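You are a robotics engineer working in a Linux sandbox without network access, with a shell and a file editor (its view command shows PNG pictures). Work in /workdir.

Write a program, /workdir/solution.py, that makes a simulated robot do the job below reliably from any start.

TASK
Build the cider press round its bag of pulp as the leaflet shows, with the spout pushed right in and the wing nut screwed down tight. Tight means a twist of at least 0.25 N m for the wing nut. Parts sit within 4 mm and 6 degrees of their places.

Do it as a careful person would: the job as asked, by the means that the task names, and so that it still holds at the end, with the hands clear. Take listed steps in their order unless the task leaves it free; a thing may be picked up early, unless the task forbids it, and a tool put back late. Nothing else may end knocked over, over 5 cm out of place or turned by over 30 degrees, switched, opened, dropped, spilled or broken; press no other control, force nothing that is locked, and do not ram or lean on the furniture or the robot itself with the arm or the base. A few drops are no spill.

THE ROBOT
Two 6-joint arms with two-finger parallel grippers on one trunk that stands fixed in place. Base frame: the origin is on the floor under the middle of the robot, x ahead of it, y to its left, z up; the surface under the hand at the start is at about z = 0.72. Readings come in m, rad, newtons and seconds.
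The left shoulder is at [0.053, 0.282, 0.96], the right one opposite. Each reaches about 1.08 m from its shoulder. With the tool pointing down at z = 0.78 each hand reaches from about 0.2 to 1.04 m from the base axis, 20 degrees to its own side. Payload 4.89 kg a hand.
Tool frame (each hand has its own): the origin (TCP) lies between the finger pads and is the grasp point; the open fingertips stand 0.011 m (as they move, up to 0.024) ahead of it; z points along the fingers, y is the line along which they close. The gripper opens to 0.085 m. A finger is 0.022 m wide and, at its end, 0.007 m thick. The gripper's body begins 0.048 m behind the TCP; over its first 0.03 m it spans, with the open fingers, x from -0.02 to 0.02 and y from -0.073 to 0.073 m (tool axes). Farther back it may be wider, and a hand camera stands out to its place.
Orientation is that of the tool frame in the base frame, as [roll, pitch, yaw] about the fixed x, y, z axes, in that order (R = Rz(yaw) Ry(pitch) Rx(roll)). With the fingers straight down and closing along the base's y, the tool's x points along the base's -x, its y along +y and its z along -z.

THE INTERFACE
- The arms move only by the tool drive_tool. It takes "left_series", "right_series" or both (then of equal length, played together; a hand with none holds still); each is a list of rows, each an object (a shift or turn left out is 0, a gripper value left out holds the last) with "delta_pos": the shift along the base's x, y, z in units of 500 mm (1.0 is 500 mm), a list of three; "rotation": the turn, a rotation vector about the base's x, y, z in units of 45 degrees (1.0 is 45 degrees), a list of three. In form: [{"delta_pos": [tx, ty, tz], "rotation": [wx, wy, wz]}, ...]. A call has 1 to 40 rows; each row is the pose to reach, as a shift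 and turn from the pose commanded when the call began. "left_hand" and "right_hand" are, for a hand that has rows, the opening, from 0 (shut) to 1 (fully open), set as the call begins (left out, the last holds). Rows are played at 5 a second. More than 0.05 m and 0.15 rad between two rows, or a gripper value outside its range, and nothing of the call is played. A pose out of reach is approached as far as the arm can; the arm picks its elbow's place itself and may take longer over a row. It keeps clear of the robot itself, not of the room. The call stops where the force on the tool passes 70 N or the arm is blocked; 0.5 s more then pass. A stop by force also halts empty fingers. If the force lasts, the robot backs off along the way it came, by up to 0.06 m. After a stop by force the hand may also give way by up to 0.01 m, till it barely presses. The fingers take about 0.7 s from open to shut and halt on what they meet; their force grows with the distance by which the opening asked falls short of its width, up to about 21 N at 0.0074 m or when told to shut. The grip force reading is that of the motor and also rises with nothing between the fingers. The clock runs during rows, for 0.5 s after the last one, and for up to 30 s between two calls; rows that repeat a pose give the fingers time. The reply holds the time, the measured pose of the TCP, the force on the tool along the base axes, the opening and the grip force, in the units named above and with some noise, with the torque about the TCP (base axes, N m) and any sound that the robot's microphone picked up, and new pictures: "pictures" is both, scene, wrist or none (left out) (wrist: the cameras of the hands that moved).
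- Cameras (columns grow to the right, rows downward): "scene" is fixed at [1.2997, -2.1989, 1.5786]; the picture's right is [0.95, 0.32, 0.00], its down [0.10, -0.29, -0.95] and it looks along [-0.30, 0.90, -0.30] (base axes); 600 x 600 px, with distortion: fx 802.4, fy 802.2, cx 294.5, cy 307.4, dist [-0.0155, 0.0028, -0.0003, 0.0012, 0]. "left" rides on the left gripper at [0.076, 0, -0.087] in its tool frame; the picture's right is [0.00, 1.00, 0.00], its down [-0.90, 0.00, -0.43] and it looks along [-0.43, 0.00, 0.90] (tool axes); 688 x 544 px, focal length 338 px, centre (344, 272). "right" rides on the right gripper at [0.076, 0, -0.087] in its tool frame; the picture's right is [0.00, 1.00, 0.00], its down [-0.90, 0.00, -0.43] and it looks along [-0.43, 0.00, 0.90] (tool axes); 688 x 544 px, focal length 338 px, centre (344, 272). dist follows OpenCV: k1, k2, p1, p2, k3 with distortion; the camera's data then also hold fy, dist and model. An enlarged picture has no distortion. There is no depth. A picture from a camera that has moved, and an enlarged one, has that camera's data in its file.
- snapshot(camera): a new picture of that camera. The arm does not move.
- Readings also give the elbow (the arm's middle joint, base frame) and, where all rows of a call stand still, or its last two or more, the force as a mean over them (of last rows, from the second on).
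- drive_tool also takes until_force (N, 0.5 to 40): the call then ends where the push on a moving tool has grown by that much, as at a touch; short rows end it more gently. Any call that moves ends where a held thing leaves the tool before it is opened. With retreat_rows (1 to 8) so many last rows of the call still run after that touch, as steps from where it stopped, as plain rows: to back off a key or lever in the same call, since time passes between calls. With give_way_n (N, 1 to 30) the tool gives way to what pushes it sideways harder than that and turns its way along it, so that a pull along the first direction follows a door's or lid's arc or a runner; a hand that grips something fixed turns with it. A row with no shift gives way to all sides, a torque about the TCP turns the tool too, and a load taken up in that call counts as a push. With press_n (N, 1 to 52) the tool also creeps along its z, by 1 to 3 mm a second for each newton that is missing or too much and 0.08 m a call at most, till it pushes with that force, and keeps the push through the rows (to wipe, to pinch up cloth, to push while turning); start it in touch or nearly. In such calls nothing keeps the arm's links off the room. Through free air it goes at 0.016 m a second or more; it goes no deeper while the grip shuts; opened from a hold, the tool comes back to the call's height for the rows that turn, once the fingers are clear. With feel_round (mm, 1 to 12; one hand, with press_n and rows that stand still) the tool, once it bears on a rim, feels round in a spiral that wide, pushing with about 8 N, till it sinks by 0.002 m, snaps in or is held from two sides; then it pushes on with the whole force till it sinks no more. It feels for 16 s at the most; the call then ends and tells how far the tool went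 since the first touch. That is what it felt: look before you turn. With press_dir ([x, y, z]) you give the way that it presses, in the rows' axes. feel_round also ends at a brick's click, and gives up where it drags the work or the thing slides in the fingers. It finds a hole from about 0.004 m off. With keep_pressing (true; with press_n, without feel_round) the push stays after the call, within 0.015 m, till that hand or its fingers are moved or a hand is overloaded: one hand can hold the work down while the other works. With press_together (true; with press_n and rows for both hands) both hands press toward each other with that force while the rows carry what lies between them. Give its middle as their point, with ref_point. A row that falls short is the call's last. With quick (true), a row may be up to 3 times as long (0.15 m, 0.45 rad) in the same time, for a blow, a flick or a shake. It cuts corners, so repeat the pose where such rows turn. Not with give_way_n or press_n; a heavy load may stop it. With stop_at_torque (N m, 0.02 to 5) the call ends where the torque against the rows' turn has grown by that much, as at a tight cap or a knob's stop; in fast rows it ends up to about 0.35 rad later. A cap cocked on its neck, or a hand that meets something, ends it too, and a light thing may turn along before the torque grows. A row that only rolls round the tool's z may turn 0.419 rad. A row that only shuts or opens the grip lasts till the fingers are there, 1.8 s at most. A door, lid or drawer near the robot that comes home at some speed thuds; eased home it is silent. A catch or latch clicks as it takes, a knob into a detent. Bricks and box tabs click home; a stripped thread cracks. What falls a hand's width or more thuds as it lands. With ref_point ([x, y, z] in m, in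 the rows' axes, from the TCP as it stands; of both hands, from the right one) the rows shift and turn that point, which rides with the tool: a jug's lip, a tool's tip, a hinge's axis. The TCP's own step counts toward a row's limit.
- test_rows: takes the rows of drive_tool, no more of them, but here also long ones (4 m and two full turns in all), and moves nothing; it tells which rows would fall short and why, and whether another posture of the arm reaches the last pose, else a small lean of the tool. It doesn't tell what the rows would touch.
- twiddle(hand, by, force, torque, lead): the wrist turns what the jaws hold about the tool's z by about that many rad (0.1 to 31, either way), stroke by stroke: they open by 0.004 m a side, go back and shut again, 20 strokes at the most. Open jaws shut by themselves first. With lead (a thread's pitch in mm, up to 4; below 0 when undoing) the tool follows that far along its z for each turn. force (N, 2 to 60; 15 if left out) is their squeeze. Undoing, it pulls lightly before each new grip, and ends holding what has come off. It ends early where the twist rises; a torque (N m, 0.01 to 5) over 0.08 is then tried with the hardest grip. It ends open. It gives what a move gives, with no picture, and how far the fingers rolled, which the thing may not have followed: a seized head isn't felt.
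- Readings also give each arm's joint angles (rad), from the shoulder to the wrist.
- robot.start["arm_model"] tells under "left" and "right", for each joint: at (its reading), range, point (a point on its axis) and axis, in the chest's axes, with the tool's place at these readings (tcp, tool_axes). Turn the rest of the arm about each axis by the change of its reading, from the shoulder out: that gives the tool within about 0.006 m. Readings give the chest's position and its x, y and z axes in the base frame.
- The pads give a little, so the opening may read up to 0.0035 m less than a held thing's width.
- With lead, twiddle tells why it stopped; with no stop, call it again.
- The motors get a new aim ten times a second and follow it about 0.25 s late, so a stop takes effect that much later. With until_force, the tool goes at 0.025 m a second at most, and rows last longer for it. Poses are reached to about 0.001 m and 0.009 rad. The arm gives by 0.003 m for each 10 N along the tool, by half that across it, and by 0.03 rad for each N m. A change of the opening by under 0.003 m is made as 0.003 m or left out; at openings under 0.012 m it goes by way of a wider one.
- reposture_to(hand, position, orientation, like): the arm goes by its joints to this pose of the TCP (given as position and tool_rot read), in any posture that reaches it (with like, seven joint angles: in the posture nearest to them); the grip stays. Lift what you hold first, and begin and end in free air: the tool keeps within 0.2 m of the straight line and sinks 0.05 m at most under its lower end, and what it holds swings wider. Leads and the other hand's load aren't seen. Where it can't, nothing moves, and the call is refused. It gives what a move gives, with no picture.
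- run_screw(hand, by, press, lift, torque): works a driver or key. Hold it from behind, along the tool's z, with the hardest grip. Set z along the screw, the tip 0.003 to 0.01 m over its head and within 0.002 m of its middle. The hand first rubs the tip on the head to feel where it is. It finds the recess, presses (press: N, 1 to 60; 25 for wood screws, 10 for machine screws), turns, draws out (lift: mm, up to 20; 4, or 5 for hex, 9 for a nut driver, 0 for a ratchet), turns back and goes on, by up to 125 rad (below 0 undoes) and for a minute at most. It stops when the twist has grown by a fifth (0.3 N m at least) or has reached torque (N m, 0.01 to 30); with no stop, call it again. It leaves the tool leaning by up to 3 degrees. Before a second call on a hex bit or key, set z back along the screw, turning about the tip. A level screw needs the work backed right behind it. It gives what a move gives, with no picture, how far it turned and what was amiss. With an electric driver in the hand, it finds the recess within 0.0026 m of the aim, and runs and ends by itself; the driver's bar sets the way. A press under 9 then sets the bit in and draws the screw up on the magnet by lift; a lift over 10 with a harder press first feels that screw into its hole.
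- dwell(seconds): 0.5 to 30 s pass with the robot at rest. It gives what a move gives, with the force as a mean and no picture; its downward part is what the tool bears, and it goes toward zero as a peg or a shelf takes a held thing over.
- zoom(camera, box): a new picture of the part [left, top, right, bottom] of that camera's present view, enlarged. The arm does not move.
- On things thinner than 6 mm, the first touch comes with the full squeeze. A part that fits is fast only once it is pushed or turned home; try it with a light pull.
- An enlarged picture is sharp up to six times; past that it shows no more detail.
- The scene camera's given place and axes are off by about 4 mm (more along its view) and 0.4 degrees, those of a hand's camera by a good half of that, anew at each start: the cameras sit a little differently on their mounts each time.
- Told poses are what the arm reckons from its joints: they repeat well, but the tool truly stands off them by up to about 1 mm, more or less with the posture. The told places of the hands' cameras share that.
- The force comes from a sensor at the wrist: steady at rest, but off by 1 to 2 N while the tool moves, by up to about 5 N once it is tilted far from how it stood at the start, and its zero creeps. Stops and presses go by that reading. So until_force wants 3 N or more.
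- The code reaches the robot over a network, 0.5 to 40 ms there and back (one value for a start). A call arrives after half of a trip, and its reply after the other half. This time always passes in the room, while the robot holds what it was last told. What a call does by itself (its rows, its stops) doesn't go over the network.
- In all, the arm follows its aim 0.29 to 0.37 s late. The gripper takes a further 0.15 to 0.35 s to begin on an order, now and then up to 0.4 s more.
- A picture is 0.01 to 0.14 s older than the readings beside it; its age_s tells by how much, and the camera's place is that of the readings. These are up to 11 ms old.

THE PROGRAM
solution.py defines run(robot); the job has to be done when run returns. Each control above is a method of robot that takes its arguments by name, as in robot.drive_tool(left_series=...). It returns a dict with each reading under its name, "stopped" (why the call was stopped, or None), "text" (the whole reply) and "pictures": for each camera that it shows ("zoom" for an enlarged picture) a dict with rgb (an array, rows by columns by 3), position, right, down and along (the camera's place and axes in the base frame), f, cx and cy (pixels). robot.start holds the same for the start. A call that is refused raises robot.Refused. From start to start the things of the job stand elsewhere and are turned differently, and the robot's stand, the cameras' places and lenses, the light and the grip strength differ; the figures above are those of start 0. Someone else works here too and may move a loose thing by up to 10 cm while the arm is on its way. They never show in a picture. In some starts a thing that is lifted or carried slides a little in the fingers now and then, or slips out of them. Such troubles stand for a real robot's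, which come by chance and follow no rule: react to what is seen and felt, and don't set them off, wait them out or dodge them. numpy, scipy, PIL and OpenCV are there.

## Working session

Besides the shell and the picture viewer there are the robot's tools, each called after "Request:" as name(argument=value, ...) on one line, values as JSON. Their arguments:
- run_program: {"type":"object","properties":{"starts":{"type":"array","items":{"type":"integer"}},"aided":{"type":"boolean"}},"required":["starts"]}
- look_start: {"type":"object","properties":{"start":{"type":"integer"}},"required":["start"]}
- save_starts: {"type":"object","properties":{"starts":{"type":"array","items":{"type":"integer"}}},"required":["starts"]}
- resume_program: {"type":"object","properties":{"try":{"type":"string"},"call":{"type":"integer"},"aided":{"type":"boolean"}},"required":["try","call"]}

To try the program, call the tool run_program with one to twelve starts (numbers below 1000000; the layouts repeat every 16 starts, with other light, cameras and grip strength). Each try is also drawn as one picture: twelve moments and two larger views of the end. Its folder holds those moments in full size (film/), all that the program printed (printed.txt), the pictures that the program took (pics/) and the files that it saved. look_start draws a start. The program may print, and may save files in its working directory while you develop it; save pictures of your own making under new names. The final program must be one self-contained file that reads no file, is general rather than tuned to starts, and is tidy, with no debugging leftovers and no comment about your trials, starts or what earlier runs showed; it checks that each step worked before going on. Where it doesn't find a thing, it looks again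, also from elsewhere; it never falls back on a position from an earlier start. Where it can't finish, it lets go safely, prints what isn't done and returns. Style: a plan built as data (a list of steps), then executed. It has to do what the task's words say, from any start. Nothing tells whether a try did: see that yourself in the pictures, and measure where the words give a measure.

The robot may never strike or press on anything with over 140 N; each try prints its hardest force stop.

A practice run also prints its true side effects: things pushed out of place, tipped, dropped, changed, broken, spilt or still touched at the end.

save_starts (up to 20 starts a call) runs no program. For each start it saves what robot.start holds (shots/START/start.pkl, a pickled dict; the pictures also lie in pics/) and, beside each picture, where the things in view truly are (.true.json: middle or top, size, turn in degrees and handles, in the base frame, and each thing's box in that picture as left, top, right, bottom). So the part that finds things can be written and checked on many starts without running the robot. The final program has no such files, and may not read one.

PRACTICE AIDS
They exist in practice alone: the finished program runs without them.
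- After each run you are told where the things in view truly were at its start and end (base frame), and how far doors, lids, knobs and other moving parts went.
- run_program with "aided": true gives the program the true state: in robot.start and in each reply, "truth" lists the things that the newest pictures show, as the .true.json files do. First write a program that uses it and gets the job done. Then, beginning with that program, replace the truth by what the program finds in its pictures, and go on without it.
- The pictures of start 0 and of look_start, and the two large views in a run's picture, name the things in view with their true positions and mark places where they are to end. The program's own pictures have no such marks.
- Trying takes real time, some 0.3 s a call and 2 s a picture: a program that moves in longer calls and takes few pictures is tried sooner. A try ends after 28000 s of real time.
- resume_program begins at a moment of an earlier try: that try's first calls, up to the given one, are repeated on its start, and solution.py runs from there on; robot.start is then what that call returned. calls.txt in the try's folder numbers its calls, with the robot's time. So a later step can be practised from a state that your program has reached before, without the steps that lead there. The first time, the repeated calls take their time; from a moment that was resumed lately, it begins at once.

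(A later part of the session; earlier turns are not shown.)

```bash
cd /workdir && cat src/70_job.py
```

```text
# ---------------------------------------------------------------------------------------------
# The steps of the leaflet
# ---------------------------------------------------------------------------------------------

SPOUT_SEAT = shift(SOCKET_MOUTH + SPOUT_LENGTH / 2 - SOCKET_DEPTH, 0, SPOUT_FLOOR) @ turn(z=np.pi)
SPOUT_RUN = SOCKET_DEPTH + 0.006
STAVE_TOPS = POCKET_FLOOR + STAVE_LENGTH
HOOP_SEAT = shift(z=STAVE_TOPS - 0.015) @ turn(z=np.pi / 2)
BASKET = [Thing(THE_SPOUT, SPOUT_SEAT)] + [Thing(A_STAVE, pocket(number)) for number in range(POCKET_COUNT)]
# Shifts and turns of the pan that keep it near its place, the smallest first.
PAN_SLIDES = sorted((way for way in grid(span(0.04, 0.02), span(0.04, 0.02), [0], [0], [0], span(0.45, 0.15))
                     if norm(way[:2]) < 0.045), key=lambda way: norm(way * (1, 1, 1, 1, 1, 0.08)))
# How fingers can stand against the rim: their angle round it from across the socket, and their lean out and aside.
BRACES = sorted(product((0.0, 0.2, -0.2, 0.4, -0.4), (0.1, 0.35, 0.6), (0.0, 0.3, -0.3)),
                key=lambda brace: abs(np.array(brace)) @ (0.8, 0.1, 0.1))
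NUT_TWIST, MOST_STROKES = 0.38, 20
NUT_START = shift(z=SPINDLE_HEIGHT - 0.0047)


class Job(Rescuer):
    def find_pan(self):
        self.survey(THE_PAN)

    def calibrate_camera(self, side):
        self.calibrate(next(hand for hand in self.hands if hand.side == side))

    def find_parts(self):
        self.count_staves()
        if len(self.known(A_STAVE)) != POCKET_COUNT:
            raise Setback(f'only {len(self.known(A_STAVE))} staves were found')
        self.survey(*LOOSE_PARTS)
        self.ground = cv2.convexHull(np.float32([thing.pose[:2, 3] for thing in self.things]))

    # The spout

    def spout_tools(self, grip):
        return [self.pan.pose @ shift(out) @ SPOUT_SEAT @ grip for out in (SPOUT_RUN, 0.008)]

    def backstop(self, pusher, tools):
        """How the other hand's shut fingers can best stand against the pan while this one pushes."""
        hand, choices = self.other(pusher), []
        bodies = np.vstack([pusher.body(tool) for tool in (*tools, shift(z=HOVER) @ tools[0])])
        outward = shift(*self.pan.pose[:3, 0] * -0.01)
        for (angle, lean_out, lean_aside), yaw in product(BRACES, (0, np.pi)):
            tool = (self.pan.pose @ turn(z=np.pi + angle) @ shift(RIM_RADIUS + 0.0015, 0, RIM_HEIGHT - 0.013)
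                    @ turn(lean_aside) @ turn(y=lean_out) @ shift(0.011) @ turn(z=yaw) @ DOWN @ shift(z=-fingertip(0)))
            rating = self.rating(hand, [outward @ tool], 0.0, 0.08)
            if rating > 0:
                rating = min(rating, (self.apart(hand.body(tool), bodies) - ARM_SPACING) / 0.03)
            choices.append(Choice(rating * (1 - abs(angle)), hand, None, tool))
            if best_of(choices).rating > 1 - abs(angle):
                break
        return best_of(choices)

    def suits_spout(self, hand, grip):
        tools = self.spout_tools(grip)
        rating = self.rating(hand, tools, SPOUT_WIDTH + 0.012, 0.08, self.known(THE_SPOUT))
        lying = (self.pan.pose @ shift(SPOUT_RUN) @ SPOUT_SEAT)[:3, 3] + self.pan.pose[:3, 0] * 0.021
        if self.gaps(lying[None], 0.013, self.known(THE_SPOUT))[0] < 0.004:
            return -1
        return min(rating, self.backstop(hand, tools).rating) if rating > 0 else rating

    def access(self, pan):
        """Above 0 where, with the pan at that pose, the spout can be put in and the parts near by taken up."""
        trial, moved = copy(self), Thing(THE_PAN, pan)
        trial.things = [moved if thing is self.pan else thing for thing in self.things]
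        rating = max(trial.suits_spout(hand, grip) for grip in THE_SPOUT.grips for hand in self.hands)
        for part in (thing for thing in self.things if thing.kind in LOOSE_PARTS):
            if rating > 0 and norm(part.pose[:2, 3] - pan[:2, 3]) < 0.3:
                trial.things, trial.built = [moved, part], [] if part.kind is THE_SPOUT else BASKET
                rating = min(rating, max(0.01, trial.choose(part, anywhere).rating))
        return rating

    def make_room(self):
        """If things are too close to the pan, slide it a little way by its socket."""
        start = self.pan.pose
        choices = [Choice(self.access(start) + 0.4, None, None, start)]
        for way in twist(PAN_SLIDES):
            if best_of(choices).rating > 0.6:
                break
            bulk = moved_balls(start @ way, THE_PAN.columns)
            if self.gaps(bulk[:, :3] * (1, 1, 0), bulk[:, 3:], [self.pan]).min() > 0.002:
                pick = best_of(Choice(self.rating(hand, [start @ grip, start @ way @ grip], THE_PAN.opening, HOVER,
                                                  [self.pan]), hand, grip, way)
                               for hand in self.hands for grip in THE_PAN.grips if hand.load is None)
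                if pick.rating > 0:
                    choices.append(pick._replace(rating=min(pick.rating + 0.4, self.access(start @ way))))
        rating, hand, grip, way = best_of(choices)
        if rating <= 0:
            raise Setback('there is no room in front of the socket')
        if hand is not None:
            log('NOTE room', rating, hand.side, six(way))  #DEV
            self.slide_pan(hand, grip, way)

    def slide_pan(self, hand, grip, way):
        self.view_pan(hand)
        self.travel(hand, self.pan.pose @ grip @ shift(z=-0.045), THE_PAN.opening)
        if hand.touch(self.pan.pose @ grip, 6, 0.004):
            raise Setback('the fingers met something on their way to the socket')
        hand.rest(0.0)
        hand.play(hand.way(hand.aim, self.pan.pose @ way @ grip, 0.002, 0.015), until_force=30)
        log('slid', hand.force, hand.width)  #DEV
        self.pan.pose = shift(*(hand.tool @ inv(grip))[:2, 3], self.table) @ turn(z=heading(hand.tool @ inv(grip)))
        hand.rest(THE_PAN.opening)
        hand.move(shift(z=HOVER) @ hand.aim)
        self.view_pan(hand)

    def brace_pan(self, pusher, grip):
        """Bring one hand near the socket, and stand the other against the pan from the opposite side."""
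        self.view_pan(self.other(pusher))
        tools = self.spout_tools(grip)
        stop, outward = self.backstop(pusher, tools), shift(*self.pan.pose[:3, 0] * -0.01)
        log('backstop', stop.rating, six(stop.pose @ inv(DOWN), self.pan.pose))  #DEV
        moves = [(pusher, shift(z=0.03) @ tools[0], None if pusher.load else THE_SPOUT.opening),
                 (stop.hand, shift(z=0.04) @ outward @ stop.pose, 0.0)]
        inner, outer = sorted(moves, key=lambda move: move[1][0, 3])
        self.travel(*inner)
        self.travel(*outer, alone=False)
        if stop.hand.touch(outward @ stop.pose, 5, 0.004):
            raise Setback('the fingers met something beside the pan')
        stop.hand.touch(inv(outward) @ stop.pose, 4, 0.001)
        log('backstop at', six(stop.hand.tool, stop.pose), stop.hand.force)  #DEV

    def measure_socket(self, hand, doubt):
        """Bring the pan's place up to date from its socket alone; returns the picture."""
        picture = hand.look(apply(self.pan.pose, dots(0.035, RIM_HEIGHT) + (0.145, 0, 0)))
        slides = self.pan.pose @ twist(grid(span(doubt, 0.0005), span(0.003, 0.0005), *[[0]] * 4))
        pose = picture.fit(THE_PAN.marks, picture.best(THE_PAN.marks, slides, 0.0005),
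                           [0.001, 0.002, 1e-5, 1e-5, 1e-5, 1e-3], (0.001, 0.0006), noise=0.0005)
        log('socket', picture.support(THE_PAN.marks, pose), six(pose, self.pan.pose))  #DEV
        mark(picture, THE_PAN.marks, pose, 'socket')  #DEV
        if picture.support(THE_PAN.marks, pose) > 0.5:
            self.pan.pose = pose
        return picture

    def start_spout(self, hand):
        """Bring the spout's end into the mouth of the socket."""
        for aside, up in NUDGES:
            self.measure_load(hand)
            hand.move(self.spout_tools(inv(hand.load.pose))[0])
            self.measure_load(hand)
            self.measure_socket(hand, 0.002)
            start, end = (self.pan.pose @ shift(out, aside, up) @ SPOUT_SEAT @ inv(hand.load.pose)
                          for out in (SPOUT_RUN, SOCKET_DEPTH - 0.007))
            hand.move(start)
            hand.touch(end, 8, 0.001)
            log('start', six(hand.tool, end), hand.force)  #DEV
            if norm(hand.tool[:3, 3] - end[:3, 3]) < 0.004:
                return
            hand.move(start, step=0.01)
        raise Setback('the spout does not enter its socket')

    def push_spout(self, hand, force):
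        """Push the spout home and let go."""
        inward = -self.pan.pose[:3, 0]
        left = (self.pan.pose @ SPOUT_SEAT - hand.tool @ hand.load.pose)[:3, 3] @ inward
        hand.touch(shift(*inward * (left + 0.03)) @ hand.aim, force, 0.001)
        log('pushed', six(hand.tool @ hand.load.pose, self.pan.pose @ SPOUT_SEAT), hand.force @ self.pan.pose[:3, :3], hand.reading['stopped'])  #DEV
        self.let_go(hand)

    def spout_in_socket(self, hand):
        """The spout's pose in the pan's frame as seen by a hand above the socket, or None if it is not there."""
        picture = self.measure_socket(hand, 0.015)
        slides = self.pan.pose @ SPOUT_SEAT @ twist(grid(span(0.024, 0.0005), *[[0]] * 5))
        pose = picture.fit(SPOUT_END, picture.best(SPOUT_END, slides, 0.0005), [0.01, 0.002, 1e-5, 1e-5, 1e-5, 0.02],
                           (0.001, 0.0006))
        log('spout', six(pose, self.pan.pose @ SPOUT_SEAT), picture.support(SPOUT_END, pose, 0.0006))  #DEV
        mark(picture, SPOUT_END, pose, 'spout in')  #DEV
        return inv(self.pan.pose) @ pose if picture.support(SPOUT_END, pose, 0.0006) > 0.4 else None

    def spout_choices(self):
        return [Choice(self.suits_spout(hand, grip), hand, grip, None) for grip in THE_SPOUT.grips for hand in self.hands]

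    def fit_spout(self):
        pose = None
        if self.missing(THE_SPOUT) and norm(self.last_seen - (self.pan.pose @ SPOUT_SEAT)[:3, 3]) < 0.06:
            _, hand, grip, _ = best_of(self.spout_choices())
            self.travel(hand, shift(z=HOVER) @ self.pan.pose @ SPOUT_SEAT @ grip, THE_SPOUT.opening)
            pose = self.spout_in_socket(hand)
        if pose is None:
            if self.missing(THE_SPOUT):
                self.find_again(THE_SPOUT)
            self.make_room()
            needed = 0.6 * best_of(self.spout_choices()).rating
            hand = self.fetch(THE_SPOUT, lambda hand, grip: self.suits_spout(hand, grip) - needed)
            grip = inv(hand.gripped)
        self.brace_pan(hand, grip)
        if pose is None:
            self.start_spout(hand)
        for force, play in ((26, 0.0015), (34, 0.002), (40, 0.003)):
            if hand.load is None:
                self.grasp(hand, Thing(THE_SPOUT, self.pan.pose @ pose), grip)
            self.push_spout(hand, force)
            pose = self.spout_in_socket(hand)
            if pose is None:
                break
            if (inv(SPOUT_SEAT) @ pose)[0, 3] > -play:
                self.built.append(Thing(THE_SPOUT, SPOUT_SEAT))
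                other, outward = self.other(hand), shift(*self.pan.pose[:3, 0] * -0.015)
                other.move(outward @ other.aim, shift(z=0.08) @ outward @ other.aim)
                return
        raise Setback('the spout is not right in its socket')

    def measure_pan_afresh(self):
        self.view_pan(self.nearest_hand(self.pan.pose[:3, 3]))

    # Parts that go in from above

    def build_in(self, kind, seat, clear, mouth, which=None):
        """Fetch a part, set it on its seat from above and see that it sits there."""
        def placing(hand, grip):
            return self.best_turn(hand, kind, self.pan.pose @ seat, grip, kind.width + 0.012, clear)

        if self.missing(kind) and self.sits(self.nearest_hand(self.pan.pose[:3, 3]), kind, seat):
            return
        hand = self.fetch(kind, lambda hand, grip: placing(hand, grip).rating, which)
        seat = inv(self.pan.pose) @ placing(hand, inv(hand.load.pose)).pose
        self.put_in(hand, self.pan, seat, clear, mouth)
        self.let_go(hand, max(HOVER, mouth))
        if not self.sits(hand, kind, seat):
            raise Setback(f'the {kind.name} is not in its place')

    def sits(self, hand, kind, seat):
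        """Whether the hand's camera shows a part in that seat; if so, it counts as built in."""
        place = self.pan.pose @ seat
        picture = hand.look(apply(place, np.vstack([kind.shape.outline[:, :3], dots(0.02, kind.height)])))
        pose = picture.best(kind.outer, nearby(place, 0.006, 0.001), 0.001)
        if kind.marks is not None:
            pose = picture.best(kind.marks, turned_copies(pose, 0.02, np.pi / 2), 0.001)
        pose = picture.fit(kind.shape, pose, [0.01, 0.01, 0.002, 1e-4, 1e-4, 0.1])
        log('confirm', kind.name, picture.support(kind.outer, pose, 0.0006), six(pose, place))  #DEV
        mark(picture, kind.shape, pose, 'set ' + kind.name)  #DEV
        error = difference(pose, place)
        if (picture.support(kind.outer, pose, 0.0006) < 0.45 or norm(error[:3]) > 0.004
                or kind is THE_HOOP and abs(error[5]) > 0.09):
            return False
        self.built.append(Thing(kind, inv(self.pan.pose) @ pose if kind is THE_NUT else seat))
        return True

    def stave_for(self, number):
        """The stave for this pocket, such that all that are left can be reached with their pockets."""
        staves = self.known(A_STAVE)
        bases = [hand.base[:2] for hand in self.hands]
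        to_staves = cdist(bases, [stave.pose[:2, 3] for stave in staves])
        to_pockets = cdist(bases, [(self.pan.pose @ pocket(k))[:2, 3] for k in range(number, POCKET_COUNT)])
        reach = np.maximum(to_pockets[:, :, None], to_staves[:, None, :] - 0.03).min(0)
        return staves[linear_sum_assignment(np.exp(30 * reach[:len(staves)]))[1][0]]

    def set_stave(self, number):
        self.build_in(A_STAVE, pocket(number), STAVE_LENGTH + 0.015, RIM_HEIGHT - POCKET_FLOOR,
                      lambda: self.stave_for(number))

    def set_hoop(self):
        self.build_in(THE_HOOP, HOOP_SEAT, 0.04, 0.018)

    def stack_height(self):
        return BAG_HEIGHT + sum(thing.kind.height for thing in self.built
                                if thing.kind in (THE_PLATE, THE_BLOCK, THE_WASHER))

    def slip_on_spindle(self, kind):
        height = self.stack_height()
        self.build_in(kind, shift(z=height), SPINDLE_HEIGHT - height + 0.015, SPINDLE_HEIGHT - height)

    # The wing nut

    def wound_back(self, hand, pose, grip, turns):
        """Of the nut's turns about its axis, the one from which the wrist has a good stroke."""
        options = [pose @ turn(z=angle) for angle in turns]
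        reached = [option for option in options if hand.ease(option @ grip, shift(z=0.04) @ option @ grip) > 0]
        return min(reached, key=lambda option: abs(hand.roll(option @ grip) - np.pi / 2), default=None)

    def suits_nut(self, hand, grip):
        start = self.wound_back(hand, self.pan.pose @ NUT_START, grip, ANY_TURN)
        if start is None or grip[2, 2] > -0.999:
            return -1
        return self.rating(hand, [start @ grip, start @ turn(z=-np.pi) @ grip], THE_NUT.opening, 0.04)

    def stroke(self, hand):
        """Turn the nut clockwise by a half turn, bearing lightly on it; returns whether it has come tight."""
        start, grip = hand.aim @ hand.load.pose, inv(hand.load.pose)
        near = start[2, 3] - self.table < self.stack_height() + 0.003
        angles = np.arange(0, hand.roll(hand.aim) + np.pi / 2, 0.06 if near else 0.13)
        stopped = hand.play([start @ turn(z=-angle) @ grip for angle in angles], press_n=5, stop_at_torque=0.22)
        log('stroke', six(hand.tool @ hand.load.pose, self.pan.pose), hand.force, hand.moment, hand.width, stopped)  #DEV
        while stopped and hand.roll(hand.aim) > -2.6:
            hand.play([hand.aim @ hand.load.pose @ turn(z=-0.03) @ grip] * 3)
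            log('fine', six(hand.tool @ hand.load.pose, self.pan.pose), hand.force, hand.moment, hand.width)  #DEV
            if hand.moment[2] > NUT_TWIST:
                return True
        return False

    def on_spindle(self, hand):
        x, y, z = (inv(self.pan.pose) @ hand.tool @ hand.load.pose)[:3, 3]
        return np.hypot(x, y) < 0.01 and z < NUT_START[2, 3] + 0.002

    def leave_nut(self, hand):
        """Let go of the nut on the spindle; returns its pose in the pan's frame."""
        pose = inv(self.pan.pose) @ self.let_go(hand, 0.04).pose
        return shift(z=pose[2, 3]) @ turn(z=heading(pose))

    def start_nut(self):
        if self.built[-1].kind is THE_NUT or (self.missing(THE_NUT) and self.sits(
                self.nearest_hand(self.pan.pose[:3, 3]), THE_NUT, NUT_START)):
            return
        hand = self.fetch(THE_NUT, self.suits_nut)
        top = self.wound_back(hand, self.pan.pose @ NUT_START, inv(hand.load.pose), ANY_TURN)
        self.put_in(hand, self.pan, inv(self.pan.pose) @ top, 0.025, 0.005, 0.003)
        self.stroke(hand)
        if not self.sits(hand, THE_NUT, self.leave_nut(hand)):
            raise Setback('the wing nut is not on the spindle')

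    def tighten_nut(self):
        nut, grip = self.built[-1], THE_NUT.grips[0]
        hand = min(self.hands, key=lambda hand: norm(hand.aim[:2, 3] - self.pan.pose[:2, 3]))
        for _ in range(MOST_STROKES):
            pose = self.wound_back(hand, self.pan.pose @ nut.pose, grip, THE_NUT.turns)
            self.travel(hand, shift(z=0.04) @ pose @ grip, THE_NUT.width + 0.014)
            picture = hand.look(apply(pose, dots(0.045, NUT_HEIGHT)))
            seen = picture.fit(NUT, picture.best(WINGS, turned_copies(pose, 0.03, np.pi / 2), 0.001),
                               [0.002, 0.002, 0.002, 1e-4, 1e-4, 0.1])
            log('nut', picture.support(NUT, seen), six(seen, pose), six(seen, self.pan.pose))  #DEV
            mark(picture, NUT, seen, 'nut')  #DEV
            if picture.support(NUT, seen) < 0.4:
                raise Setback('the wing nut is not where it was left')
            self.grasp(hand, Thing(THE_NUT, self.wound_back(hand, seen, grip, THE_NUT.turns)), grip)
            tight = self.stroke(hand)
            nut.pose = self.leave_nut(hand)
            if tight:
                if nut.pose[2, 3] > self.stack_height() + 0.004:
                    raise Setback('the wing nut binds above the washer')
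                return
        raise Setback('the wing nut does not come tight')

    def recover(self):
        """After a setback, lift the hands off whatever they touch, and look at the pan again."""
        for hand in self.hands:
            if hand.load is not None and not hand.holds():
                hand.load, self.last_seen = None, hand.tool[:3, 3]
            elif hand.load is not None and hand.load.kind is THE_NUT and self.on_spindle(hand):
                self.built = [thing for thing in self.built if thing.kind is not THE_NUT]
                self.built.append(Thing(THE_NUT, self.leave_nut(hand)))
            hand.move(hand.raised(hand.aim, min(hand.aim[2, 3] + 0.04, self.table + 0.4)), step=0.02)
            if hand.load is not None and hand.load.kind.shape.solid:
                self.set_up(hand)
        if self.known(THE_PAN):
            self.measure_pan_afresh()

    def withdraw(self):
        """Set down what the hands still hold, and take them clear."""
        for hand in self.hands:
            if hand.load is not None and hand.holds():
                self.put_on_table(hand, self.free_pose(hand))
        self.park()


Step = namedtuple('Step', 'aim action arguments', defaults=[()])

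PLAN = [
    Step('find the leaflet', Job.find_leaflet),
    Step('find the pan', Job.find_pan),
    *(Step(f'calibrate the {side} camera', Job.calibrate_camera, (side,)) for side in ('right', 'left')),
    Step('find the parts', Job.find_parts),
    Step('push the spout into its socket', Job.fit_spout),
    Step('see where the pan now stands', Job.measure_pan_afresh),
    *(Step(f'stand stave {number + 1} in its pocket', Job.set_stave, (number,)) for number in range(POCKET_COUNT)),
    Step('put the hoop over the staves', Job.set_hoop),
    *(Step(f'slip the {kind.name} on the spindle', Job.slip_on_spindle, (kind,))
      for kind in (THE_PLATE, THE_BLOCK, THE_WASHER)),
    Step('start the wing nut on the spindle', Job.start_nut),
    Step('screw the wing nut down tight', Job.tighten_nut),
    Step('take the hands clear', Job.park),
]
ATTEMPTS = 5


def succeeds(job, step):
    for attempt in range(ATTEMPTS):
        try:
            if attempt:
                job.recover()
            step.action(job, *step.arguments)
            return True
        except Exception as setback:    # Whatever it was, the hands must not be left as they are.
            print(f'Setback while trying to {step.aim}: {setback}.')
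            log('SETBACK', setback, '' if isinstance(setback, Setback) else 'CRASH ' + traceback.format_exc())  #DEV
    return False


def run(robot):
    job = Job(robot)
    for index, step in enumerate(PLAN):
        if not succeeds(job, step):
            succeeds(job, Step('let go safely', Job.withdraw))
            print('Not done:', '; '.join(step.aim for step in PLAN[index:]) + '.')
            return
    print('The press is built, and its wing nut is tight.')
```

```bash
cd /workdir && cat src/60_handling.py src/65_fallen.py
```

```text
# ---------------------------------------------------------------------------------------------
# Taking things up and setting them down
# ---------------------------------------------------------------------------------------------

HOVER = 0.07
# Shifts to try, one after another, where a part lands on the edge of its seat.
NUDGES = [(0, 0), (0, 0), (0.0015, 0), (-0.0015, 0), (0, 0.0015), (0, -0.0015)]
Choice = namedtuple('Choice', 'rating hand grip pose')


def best_of(choices):
    return max(choices, key=lambda choice: choice.rating)


def anywhere(hand, grip):
    """The rating of a hand and grip for a thing that has no particular place to go."""
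    return np.inf


class Handler(Bench):
    """Chooses hands and grips, and watches what they hold."""

    def rating(self, hand, tools, width, rise, ignore=()):
        """Above 0 where the hand can work at these tool poses, and above 1 where it can with ease."""
        room = self.room(tools, width, ignore=ignore)
        ease = hand.ease(*tools, shift(z=rise) @ tools[0]) if room > 0 else -1
        if ease <= 0:
            return -1
        space = self.apart(hand.body(shift(z=rise) @ tools[0]), self.other(hand).parked) - ARM_SPACING
        least = min(ease / 0.25, room / 0.006, space / 0.06, (self.arm_room(hand, tools) - 0.005) / 0.02, 1)
        return least + 0.1 * min(ease, 1) + 3 * min(room, 0.03) if least > 0 else -1

    def best_turn(self, hand, kind, pose, grip, width, rise, ignore=()):
        """Of the turns that leave a thing at that pose the same, the one that suits this grip best."""
        poses = [pose @ turn(z=angle) for angle in kind.turns]
        return best_of(Choice(self.rating(hand, [pose @ grip], width, rise, ignore), hand, grip, pose)
                       for pose in poses)

    def best_pick(self, hand, thing, grip):
        return self.best_turn(hand, thing.kind, thing.pose, grip, thing.kind.opening, HOVER, [thing])

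    def choose(self, thing, suits):
        """The hand and grip for a thing; suits(hand, grip) rates them for where it is going."""
        choices = []
        for grip in thing.kind.grips:
            for hand in self.hands:
                pick = self.best_pick(hand, thing, grip)
                rating = min(pick.rating, suits(hand, grip)) if pick.rating > 0 else -1
                failures = sum(tried.hand is hand and tried.grip is grip for tried in thing.tries)
                choices.append(pick._replace(rating=rating * 0.2 ** failures))
            if best_of(choices).rating > 1:
                break
        return best_of(choices)

    def take(self, thing, choice):
        """Look at the thing from close by, grip it and lift it."""
        kind, hand, grip = thing.kind, choice.hand, choice.grip
        thing.tries.append(choice)
        self.last_seen = thing.pose[:3, 3]
        self.travel(hand, choice.pose @ grip @ shift(z=-HOVER), kind.opening)
        picture = hand.look(apply(choice.pose, np.vstack([kind.shape.outline[:, :3], dots(0.02, kind.height)])))
        pose = settled(picture, kind, choice.pose, 0.004)
        log('close', kind.name, picture.support(kind.outer, pose, 0.0006), six(pose, choice.pose))  #DEV
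        mark(picture, kind.shape, pose, 'close ' + kind.name)  #DEV
        if picture.support(kind.outer, pose, 0.0006) < 0.4:
            self.things.remove(thing)
            raise Setback(f'the {kind.name} was not where it had been')
        thing.pose = pose
        self.grasp(hand, thing, grip)
        self.things.remove(thing)
        self.lift(hand)

    def lift(self, hand):
        """Bring a thing just gripped off the table."""
        aside = self.way_out(hand)
        hand.move(shift(z=0.004) @ hand.aim, shift(*aside, 0.004) @ hand.aim, shift(*aside, 0.03) @ hand.aim, step=0.01)
        if not hand.holds():
            raise Setback(f'the {hand.load.kind.name} did not come up with the fingers')

    def grasp(self, hand, thing, grip):
        """From close above the thing, go down round it and shut the fingers."""
        tool = thing.pose @ grip
        hand.move(tool @ shift(z=-0.04))
        if hand.touch(tool, 6, 0.004):
            hand.move(tool @ shift(z=-HOVER))
            raise Setback(f'the fingers met something on their way to the {thing.kind.name}')
        hand.rest(0.0)
        ahead, _, deeper = (inv(hand.tool) @ tool)[:3, 3]
        hand.load = Thing(thing.kind, shift(ahead, 0, deeper) @ inv(grip))
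        hand.gripped = hand.load.pose

    def way_out(self, hand):
        """The least level shift that brings a thing just gripped out from under the pan and its spout."""
        bulk = moved_balls(hand.tool @ hand.load.pose, hand.load.kind.columns)
        below = [thing for thing in self.things if thing is not self.pan]
        shifts = grid(span(0.04, 0.005), span(0.04, 0.005), [0.0])
        for aside in shifts[np.argsort(norm(shifts, axis=1))]:
            if (self.gaps(bulk[:, :3] + aside, bulk[:, 3:], below).min() > 0.003 and not aside.any()
                    or self.gaps((bulk[:, :3] + aside) * (1, 1, 0), bulk[:, 3:]).min() > 0.005
                    and self.room([shift(*aside * share) @ hand.tool for share in (0.5, 1)], hand.width) > 0):
                return aside[:2]
        return np.zeros(2)

    def measure_load(self, hand):
        """See how the load lies in the fingers now."""
        kind, tool = hand.load.kind, hand.tool
        if not hand.holds():
            raise Setback(f'the {kind.name} is not in the fingers')
        outline = apply(hand.load.pose, (kind.held or kind.shape).outline[:, :3])
        picture = hand.look(apply(tool, np.vstack([outline + (0.02, 0, 0), outline - (0.02, 0, 0)])))
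        pose, fit = in_fingers(picture, kind, tool, hand.gripped)
        mark(picture, kind.held or kind.shape, pose, 'held ' + kind.name)  #DEV
        hand.load.pose = inv(tool) @ pose

    def measure_pan(self, hand):
        """Bring the pan's place up to date from where the hand stands, unless the hoop hides it."""
        picture = hand.look(apply(self.pan.pose, dots(0.145, RIM_HEIGHT, 16)))
        pose = picture.fit(PAN, self.pan.pose, [0.002, 0.002, 1e-5, 1e-5, 1e-5, 0.01])
        log('pan', hand.side, picture.support(RIM, pose), picture.support(PAN, pose), six(pose, self.pan.pose))  #DEV
        mark(picture, PAN, pose, 'pan')  #DEV
        if picture.support(RIM, pose) > 0.2:
            self.pan.pose = pose
        elif not any(thing.kind is THE_HOOP for thing in self.built):
            raise Setback('the pan is not where it was')

    def lower(self, hand, seat, mouth, force=5.0):
        """Lower the load, slowly from mouth above its seat on; returns how far above the seat it stops."""
        target = seat @ inv(hand.load.pose)
        slow = shift(z=mouth + 0.006) @ target
        if hand.aim[2, 3] < slow[2, 3] + 0.003 or not hand.touch(slow, force, 0.005):
            hand.touch(shift(z=-0.008) @ target, force, 0.0015)
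        log('lower', hand.load.kind.name, six(hand.tool @ hand.load.pose, seat), hand.force)  #DEV
        return hand.tool[2, 3] - target[2, 3]

    def put_in(self, hand, holder, seat, clear, mouth, play=0.005):
        """Bring the load over its seat in the holder and lower it to within play; all are heights above the seat."""
        self.travel(hand, shift(z=clear) @ holder.pose @ seat @ inv(hand.load.pose))
        for nudge in NUDGES:
            self.measure_load(hand)
            if holder is self.pan and hand.load.kind is not THE_PLATE:
                self.measure_pan(hand)
            place = holder.pose @ seat @ shift(*nudge)
            hand.move(shift(z=clear) @ place @ inv(hand.load.pose))
            if abs(self.lower(hand, place, mouth)) < play:
                return
            hand.move(shift(z=clear) @ place @ inv(hand.load.pose), step=0.02)
        raise Setback(f'the {hand.load.kind.name} does not go into its place')

    def let_go(self, hand, rise=HOVER):
        """Open the fingers a little and rise; returns the thing, with its pose in the base frame."""
        thing, hand.load = hand.load, None
        thing.pose = hand.tool @ thing.pose
        self.last_seen = thing.pose[:3, 3]
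        hand.rest(thing.kind.width + 0.012)
        hand.move(shift(z=rise) @ hand.aim, step=0.025)
        return thing

    def free_places(self, radius):
        """Places with room for a thing of that radius among those on the table, the handiest for both arms first."""
        places = grid(WORK_AREA[0][::5], WORK_AREA[1][::5], [self.table])
        places = places[[cv2.pointPolygonTest(self.ground, tuple(place[:2]), True) > -0.02 for place in places]]
        gaps = self.gaps(places, radius)
        reach = cdist(places[:, :2], [hand.base[:2] for hand in self.hands]).max(1)
        order = np.argsort(np.maximum(reach, 0.7) - 2 * np.minimum(gaps, 0.06))
        return places[order[gaps[order] > 0.02]]

    def free_pose(self, hand):
        """Where this hand can set its load down."""
        kind, grip = hand.load.kind, inv(hand.load.pose)
        for place, angle in product(self.free_places(kind.radius), ANY_TURN[::3]):
            if self.rating(hand, [shift(*place) @ turn(z=angle) @ grip], kind.opening, HOVER) > 1:
                return shift(*place) @ turn(z=angle)
        raise Setback(f'there is no free place for the {kind.name}')

    def put_on_table(self, hand, pose):
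        self.travel(hand, shift(z=0.04) @ pose @ inv(hand.load.pose))
        self.measure_load(hand)
        hand.move(shift(z=0.03) @ pose @ inv(hand.load.pose))
        self.lower(hand, pose, 0.002)
        thing = self.let_go(hand)
        thing.pose = shift(*thing.pose[:2, 3], pose[2, 3]) @ turn(z=heading(thing.pose))
        self.things.append(thing)

    def clear_round(self, thing):
        """Move aside a loose part that keeps the fingers from this thing."""
        for part in sorted(self.things, key=lambda part: norm(part.pose[:2, 3] - thing.pose[:2, 3])):
            if part.kind in LOOSE_PARTS and 0 < norm(part.pose[:2, 3] - thing.pose[:2, 3]) < part.kind.radius + 0.1:
                pick = self.choose(part, anywhere)
                if pick.rating > 0:
                    log('NOTE clear', part.kind.name)  #DEV
                    self.take(part, pick)
                    return self.put_on_table(pick.hand, self.free_pose(pick.hand))
        self.things.remove(thing)
        self.last_seen = thing.pose[:3, 3]
        raise Setback(f'no hand can get at the {thing.kind.name}')

    def pass_on(self, thing, suits):
        """Move a thing to a place on the table from where a hand can take it in a way that suits."""
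        kind = thing.kind
        pick = self.choose(thing, anywhere)
        if pick.rating <= 0:
            return self.clear_round(thing)
        takers = [(hand, grip) for grip in kind.grips for hand in self.hands if suits(hand, grip) > 0]
        if takers:
            for place, angle in product(self.free_places(kind.radius)[:40], ANY_TURN[::2]):
                there = Thing(kind, shift(*place) @ turn(z=angle))
                if (self.rating(pick.hand, [there.pose @ pick.grip], kind.opening, HOVER, [thing]) > 1
                        and any(self.best_pick(hand, there, grip).rating > 1 for hand, grip in takers)):
                    self.take(thing, pick)
                    return self.put_on_table(pick.hand, there.pose)
        raise Setback(f'no hand can bring the {kind.name} to its place')


# ---------------------------------------------------------------------------------------------
# Parts that have fallen
# ---------------------------------------------------------------------------------------------

SEARCH_STEP, SEARCH_REACH = 0.006, 0.27
GUTTER_DEPTH = 0.02
SEARCH_PLACES = [(0.55, -0.15), (0.55, -0.52), (0.55, 0.22), (0.75, -0.33), (0.75, 0.05)]
MOST_LEAN = 1.1
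FREE = np.array([0.003, 0.003, 0.003, 0.1, 0.1, 0.1])


def across_ring(width, height):
    return [(shift(z=height) @ turn(z=angle), width) for angle in ANY_TURN[:12]]


def across_wall(radius, height):
    return [(turn(z=angle) @ shift(radius, 0, height / 2) @ turn(x=np.pi / 2), height) for angle in ANY_TURN[::2]]


# Where the fingers can close on a fallen part: a frame whose y runs from pad to pad, and the width there.
PINCHES = {
    A_STAVE: [(shift(z=height) @ turn(z=angle), width) for height in (0.108, 0.08)
              for angle, width in ((0, STAVE_WIDTH), (np.pi / 2, STAVE_THICKNESS))],
    THE_SPOUT: [(shift(0.005, 0, 0.007), SPOUT_WIDTH), (shift(z=0.004) @ turn(z=np.pi / 2), SPOUT_LENGTH),
                (shift(0.008, 0, 0.007) @ turn(x=np.pi / 2), SPOUT_HEIGHT)],
    THE_HOOP: [(turn(z=angle) @ shift(TAB_RADIUS, 0, 0.03) @ turn(z=np.pi / 2), 0.004) for angle in (0, np.pi)]
    + across_wall(0.079, HOOP_HEIGHT),
    THE_PLATE: across_ring(0.046, 0.025) + across_wall(0.055, 0.014),
    THE_BLOCK: across_ring(0.054, BLOCK_HEIGHT / 2) + across_wall(0.018, BLOCK_HEIGHT),
    THE_WASHER: across_ring(0.042, WASHER_HEIGHT / 2) + across_wall(0.014, WASHER_HEIGHT),
    THE_NUT: across_ring(0.036, NUT_HEIGHT / 2) + across_wall(0.008, NUT_HEIGHT),
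}


def lean(pose):
    """The angle between a pose's z and straight down."""
    return np.arccos(np.clip(-pose[2, 2], -1, 1))


def as_fallen(kind, width):
    """The kind as it is seen and held when it lies anyhow, with that width between the fingers."""
    points = kind.solid.outline[::3, :3]
    return replace(kind, shape=kind.solid, held=None, columns=np.c_[points, np.full(len(points), 0.002)],
                   width=width, opening=min(width + 0.018, FULL_OPENING))


def fallen_grips(kind, pose, table):
    """The ways to grip a thing that lies at that pose: each a penalty, the thing as it is then held, and the grip."""
    ends = [pose, pose @ shift(z=kind.height) @ turn(x=np.pi)] if kind.reversible else [pose]
    for end, (frame, width) in product(ends, PINCHES[kind]):
        thing = Thing(as_fallen(kind, width), end)
        fingers = np.vstack([gripper_balls(opening) for opening in (width + 0.005, thing.kind.opening)])
        tips = grid([-0.011, 0.011], [-width / 2 - 0.007, width / 2 + 0.007], [fingertip(width)])
        for angle, roll in product(ANY_TURN, (0, np.pi)):
            aimed = frame @ turn(y=angle) @ turn(z=roll)
            rising = (end @ aimed)[2]
            for depth in (0.008, 0.003) if lean(end @ aimed) < MOST_LEAN else ():
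                grip = aimed @ shift(z=(depth - 0.011 * abs(rising[0])) / -rising[2] - fingertip(width))
                balls = moved_balls(end @ grip, fingers)
                if (apply(end @ grip, tips)[:, 2].min() > table + 0.0005 and (balls[:, 2] - balls[:, 3]).min() > table
                        and (cdist(balls[:, :3], thing.outline()) - balls[:, 3:]).min() > 0):
                    yield lean(end @ aimed) + 40 * (0.008 - depth), thing, grip


def tumbles(kind):
    """Rotations that between them come near every way in which a thing of that kind can lie."""
    step = min(0.25, 1.2 * SEARCH_STEP / kind.size)
    steepest = np.pi / 2 if kind.reversible or kind is THE_HOOP else np.pi
    spins = {A_STAVE: ANY_TURN[:12:6], THE_NUT: ANY_TURN[:12], THE_SPOUT: ANY_TURN}.get(kind, [0.0])
    return [turn(z=bearing) @ turn(y=tilt) @ turn(z=spin)
            for tilt in np.linspace(0, steepest, int(steepest / step) + 2)
            for bearing in np.linspace(0, 2 * np.pi, int(2 * np.pi * np.sin(tilt) / step) + 1, endpoint=False)
            for spin in spins]


def polished(views, kind, pose, doubt):
    """The pose of a thing that lies anyhow, with its points within doubt of where that pose has them."""
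    centred = shift(*kind.middle)
    trials = np.random.default_rng(0).normal(size=(4, 400, 6)) * (1, 1, 1, 1 / kind.size, 1 / kind.size, 1 / kind.radius)
    trials[:, 0] = 0
    for spread, steps in zip(doubt * np.array([0.6, 0.4, 0.25, 0.15]), trials):
        pose = views.best(kind.solid, pose @ centred @ twist(steps * spread) @ inv(centred), spread)
        pose = views.best(kind.solid, turned_copies(pose, 0.05), spread)
    return views.fit(kind.solid, pose, FREE, (0.002, 0.0012), pose @ centred)


class Rescuer(Handler):
    """Finds parts that lie anyhow, and stands them up again."""

    def fetch(self, kind, suits, which=None):
        """Returns a hand that holds a thing of that kind in a way that suits where it is going."""
        for hand in self.hands:
            if hand.load is not None and hand.load.kind is kind:
                if suits(hand, inv(hand.gripped)) > 0:
                    return hand
                self.put_on_table(hand, self.free_pose(hand))
        if self.missing(kind):
            self.find_again(kind)
        thing = self.known(kind)[0] if which is None else which()
        choice = self.choose(thing, suits)
        log('choice', kind.name, choice.rating, choice.hand.side, six(choice.grip @ inv(DOWN)), six(choice.pose))  #DEV
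        if choice.rating <= 0:
            self.pass_on(thing, suits)
            return self.fetch(kind, suits, which)
        self.take(thing, choice)
        return choice.hand

    def find_again(self, kind):
        """Find a missing part, and stand it up again if it has fallen."""
        for attempt in range(4):
            self.fallen = []
            if kind is A_STAVE:
                self.count_staves()
            elif attempt == 0:
                with suppress(Setback):
                    self.survey(kind)
            if not self.missing(kind):
                return
            pose = self.find_fallen(kind)
            if kind.reversible and pose[2, 2] < 0:
                pose = pose @ shift(z=kind.height) @ turn(x=np.pi)
            if kind is not A_STAVE and pose[2, 2] > np.cos(0.1) and pose[2, 3] < self.table + 0.004:
                return self.things.append(Thing(kind, shift(*pose[:2, 3], self.table) @ turn(z=heading(pose))))
            self.set_up(self.pick_up(kind, pose))
        raise Setback(f'the {kind.name} could not be stood up again')

    def look_round(self, place, points=None):
        """Views of a place from four sides, enlarged to the points if any are given."""
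        pictures = []
        hands = sorted((hand for hand in self.hands if hand.load is None), key=lambda hand: norm(hand.base - place))
        for side in (-2.3, -0.8, 0.8, 2.3):
            for hand in hands:
                view = self.viewpoint(hand, place, 0.33, side, 0.3 * np.cos(side), 0.3 * np.sin(side))
                if view is not None and self.rating(hand, [view], FULL_OPENING, 0.0) > 0:
                    self.travel(hand, view, FULL_OPENING)
                    pictures.append(hand.look(points))
                    break
        return Views(pictures) if len(pictures) > 1 else None

    def find_fallen(self, kind):
        """The pose of a thing that lies anyhow, looked for first where it was last seen."""
        enough = 0.35 if kind is THE_HOOP else 0.55
        for x, y in [self.last_seen[:2], *SEARCH_PLACES]:
            place = np.array([x, y, self.table + 0.05])
            views = self.look_round(place)
            pose = views and self.search_fallen(views, kind, place)
            dump(self, kind, place, views, pose)  #DEV
            if pose is None or views.support(kind.solid, pose, 0.001) < 0.7 * enough:
                continue
            middle = apply(pose, kind.middle)
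            self.fallen = [Thing(as_fallen(kind, 0.0), pose)]
            views = self.look_round(middle, middle + 1.3 * (self.fallen[0].outline() - middle)) or views
            pose, self.fallen = polished(views, kind, pose, 0.004), []
            log('NOTE fallen', kind.name, views.support(kind.solid, pose, 0.001), apply(pose, kind.middle), pose[:3, 2], pose[:3, 0])  #DEV
            dump(self, kind, None, views, pose)  #DEV
            if views.support(kind.solid, pose, 0.001) > enough:
                return pose
        raise Setback(f'the {kind.name} could not be found')

    def reliefs(self, corner, count):
        """Height maps of what a thing may rest on: the table, the things, and those with the pan's gutter.

        They have a cell to a millimetre. A last map shows what is near enough to lean on.
        """
        maps = np.full((4, count, count), self.table, np.float32)
        for x, y, top, radius in sorted(self.columns(), key=lambda column: column[2]):
            centre = np.round((np.array([y, x]) - corner[::-1]) * 1000).astype(int).tolist()
            heights = top, top - GUTTER_DEPTH * (radius == RIM_RADIUS), top
            for relief, height, margin in zip(maps[1:], heights, (-3, -3, 8)):
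                cv2.circle(relief, centre, int(radius * 1000) + margin, height, -1)
        return maps

    def resting_poses(self, views, kind, place):
        """Batches of poses near the place, in which a thing is held up and shows its colour in the views."""
        spots = grid(span(SEARCH_REACH, SEARCH_STEP), span(SEARCH_REACH, SEARCH_STEP), [self.table]) + (*place[:2], 0)
        above = grid(span(0.012, 0.012), span(0.012, 0.012), np.arange(0.005, 0.26, 0.01))
        spots = spots[[(views.votes(kind.solid.colour, spot + above) > 1).any() for spot in spots], :2]
        corner = place[:2] - SEARCH_REACH - 0.1
        maps = self.reliefs(corner, int(2000 * (SEARCH_REACH + 0.1)))

        def cells(offsets):
            return np.round(offsets[:, :2] * 1000).astype(int) @ (maps.shape[2], 1)

        under = cells(spots - corner)
        for rotation in tumbles(kind):
            centred = rotation @ shift(*-kind.middle)
            points = apply(centred, kind.solid.outline[::5, :3])
            *lifts, leaning = maps.reshape(4, -1).take(cells(points)[:, None] + under, 1) - np.float32(points[:, 2:])
            heights = np.array([lift.max(0) for lift in lifts])
            downhill = points[points[:, 2].argmin(), :2]
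            ahead = points[:, :2] @ downhill / max(norm(downhill), 1e-6)
            kept = abs(np.diff(heights, axis=0, prepend=0)) > 0.003
            for side in (ahead > -0.008, ahead < 0.008):
                kept &= leaning[side].max(0) > heights - 0.006
            poses = np.tile(centred, (kept.sum(), 1, 1))
            poses[:, :3, 3] += np.c_[spots[kept.nonzero()[1]], heights[kept]]
            coloured = (views.votes(kind.solid.colour, apply(poses, kind.solid.faces)) > 1).mean(1) > 0.8
            if coloured.any():
                yield poses[coloured]

    def search_fallen(self, views, kind, place):
        """The likeliest pose of a thing that lies anyhow near the place, or None."""
        rough = kind.solid._replace(outline=kind.solid.outline[::5])
        batches = [poses[np.argsort(-views.scores(rough, poses, 0.004))[:20]]
                   for poses in self.resting_poses(views, kind, place)]
        if not batches:
            return None
        poses = np.concatenate(batches)
        scores = views.scores(kind.solid, poses, 0.004)
        middles = apply(poses, kind.middle)
        others = [thing.pose for thing in self.things if thing.kind is kind]
        others += [self.pan.pose @ thing.pose for thing in self.built if thing.kind is kind]
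        for other in others:
            scores[norm(middles - apply(other, kind.middle), axis=1) < 0.015] = 0
        found = []
        while len(found) < 12 and scores.max() > 0:
            best = scores.argmax()
            pose = polished(views, kind, poses[best], 0.006)
            CANDS.append((scores[best], views.support(kind.solid, pose, 0.001), pose))  #DEV
            found.append(pose)
            scores[(norm(middles - middles[best], axis=1) < 0.02) & (poses[:, :3, 2] @ poses[best, :3, 2] > 0.8)] = 0
        return max(found, key=lambda pose: views.support(kind.solid, pose, 0.001), default=None)

    def rest_for(self, hand, kind, grip, tipped):
        """A rack (or None for the table) and a pose in it, for a thing held by that grip and tipped by so much."""
        if kind.solid is SOLID_STAVE and not tipped:
            slots = [(rack, rack.pose @ shift(x, y, RACK_FLOOR)) for rack in self.known(A_RACK) for x, y in RACK_SLOTS]
            rests = [(rack, slot @ turn(z=angle)) for rack, slot in slots for angle in kind.turns
                     if self.gaps(slot[None, :3, 3] + (0, 0, RACK_HEIGHT), ignore=[rack])[0] > 0.02]
        else:
            axis = np.cross(grip[:3, 2], (0, 0, -1))
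            stance = turn(*axis * tipped / max(norm(axis), 1e-6)) @ shift(*-kind.middle)
            stance = shift(z=-apply(stance, kind.solid.outline[:, :3])[:, 2].min()) @ stance
            rests = [(None, shift(*place) @ turn(z=angle) @ stance)
                     for place in self.free_places(kind.size)[:24:6] for angle in ANY_TURN[::3]]
        ratings = [self.rating(hand, [pose @ grip], kind.opening, HOVER, self.fallen)
                   if moved_balls(pose @ grip, gripper_balls(kind.opening))[:, 2:].dot((1, -1)).min() > self.table - 0.005
                   else -1 for _, pose in rests]
        return rests[np.argmax(ratings)] if max(ratings, default=-1) > 0.3 else None

    @staticmethod
    def tippings(kind, grip):
        """How far from upright a thing held by that grip can be set down, the least first."""
        angles = (0.0, np.pi / 2) if kind.solid is SOLID_STAVE else np.arange(0, 1.7, 0.2)
        return [angle for angle in angles if abs(lean(grip) - angle) < MOST_LEAN]

    def pick_up(self, kind, pose):
        """Take up a fallen thing by the grip that lets it be set down most nearly upright; returns the hand."""
        self.fallen = [Thing(as_fallen(kind, 0.0), pose)]
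        ways = [(penalty + 4 * tipped + 0.8 * abs(lean(grip) - tipped), thing, grip, tipped)
                for penalty, thing, grip in fallen_grips(kind, pose, self.table) for tipped in self.tippings(kind, grip)]
        hands = [hand for hand in self.hands if hand.load is None]
        for (_, thing, grip, tipped), hand in product(sorted(ways, key=lambda way: way[0]), hands):
            tools = [thing.pose @ grip, thing.pose @ grip @ shift(z=-HOVER)]
            if (not any(norm(difference(tools[0], tried)) < 0.1 for tried in self.fumbles)
                    and self.rating(hand, tools, thing.kind.opening, 0.04, self.fallen) > 0.2
                    and self.rest_for(hand, thing.kind, grip, tipped)):
                break
        else:
            raise Setback(f'no hand can get at the fallen {kind.name}')
        log('NOTE pick', hand.side, thing.kind.width, tipped, lean(tools[0]), lean(grip), grip[:3, 3])  #DEV
        self.fumbles.append(tools[0])
        self.travel(hand, tools[1], thing.kind.opening)
        self.grasp(hand, thing, grip)
        self.fallen, self.last_seen = [], hand.tool[:3, 3]
        if hand.load.outline(hand.tool)[:, 2].max() < self.table + 0.04:
            self.lift(hand)
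        rises = (shift(z=rise) @ hand.aim for rise in np.arange(0.01, 0.2, 0.02))
        clear = next((tool for tool in rises if self.room([tool], hand.width, hand.load) > 0.012), hand.aim)
        if hand.touch(hand.raised(clear, 0.0), 12, 0.005):
            self.let_go(hand)
            raise Setback(f'the {kind.name} is caught')
        if not hand.holds():
            raise Setback(f'the {kind.name} did not come up with the fingers')
        return hand

    def set_up(self, hand):
        """Set a fallen thing down again as nearly upright as may be: a stave in a rack, all else on the table."""
        kind, grip = hand.load.kind, inv(hand.load.pose)
        rests = (self.rest_for(hand, kind, grip, tipped) for tipped in self.tippings(kind, grip))
        rack, pose = next(filter(None, rests), (None, None))
        if pose is None:
            raise Setback(f'there is no free place for the {kind.name}')
        log('NOTE rest', rack is not None, six(pose))  #DEV
        if rack is None:
            self.travel(hand, shift(z=0.04) @ pose @ grip)
            hand.touch(shift(z=-0.02) @ pose @ grip, 4)
        else:
            self.put_in(hand, rack, inv(rack.pose) @ pose, RACK_HEIGHT + 0.012, RACK_HEIGHT - RACK_FLOOR)
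        self.let_go(hand)
```

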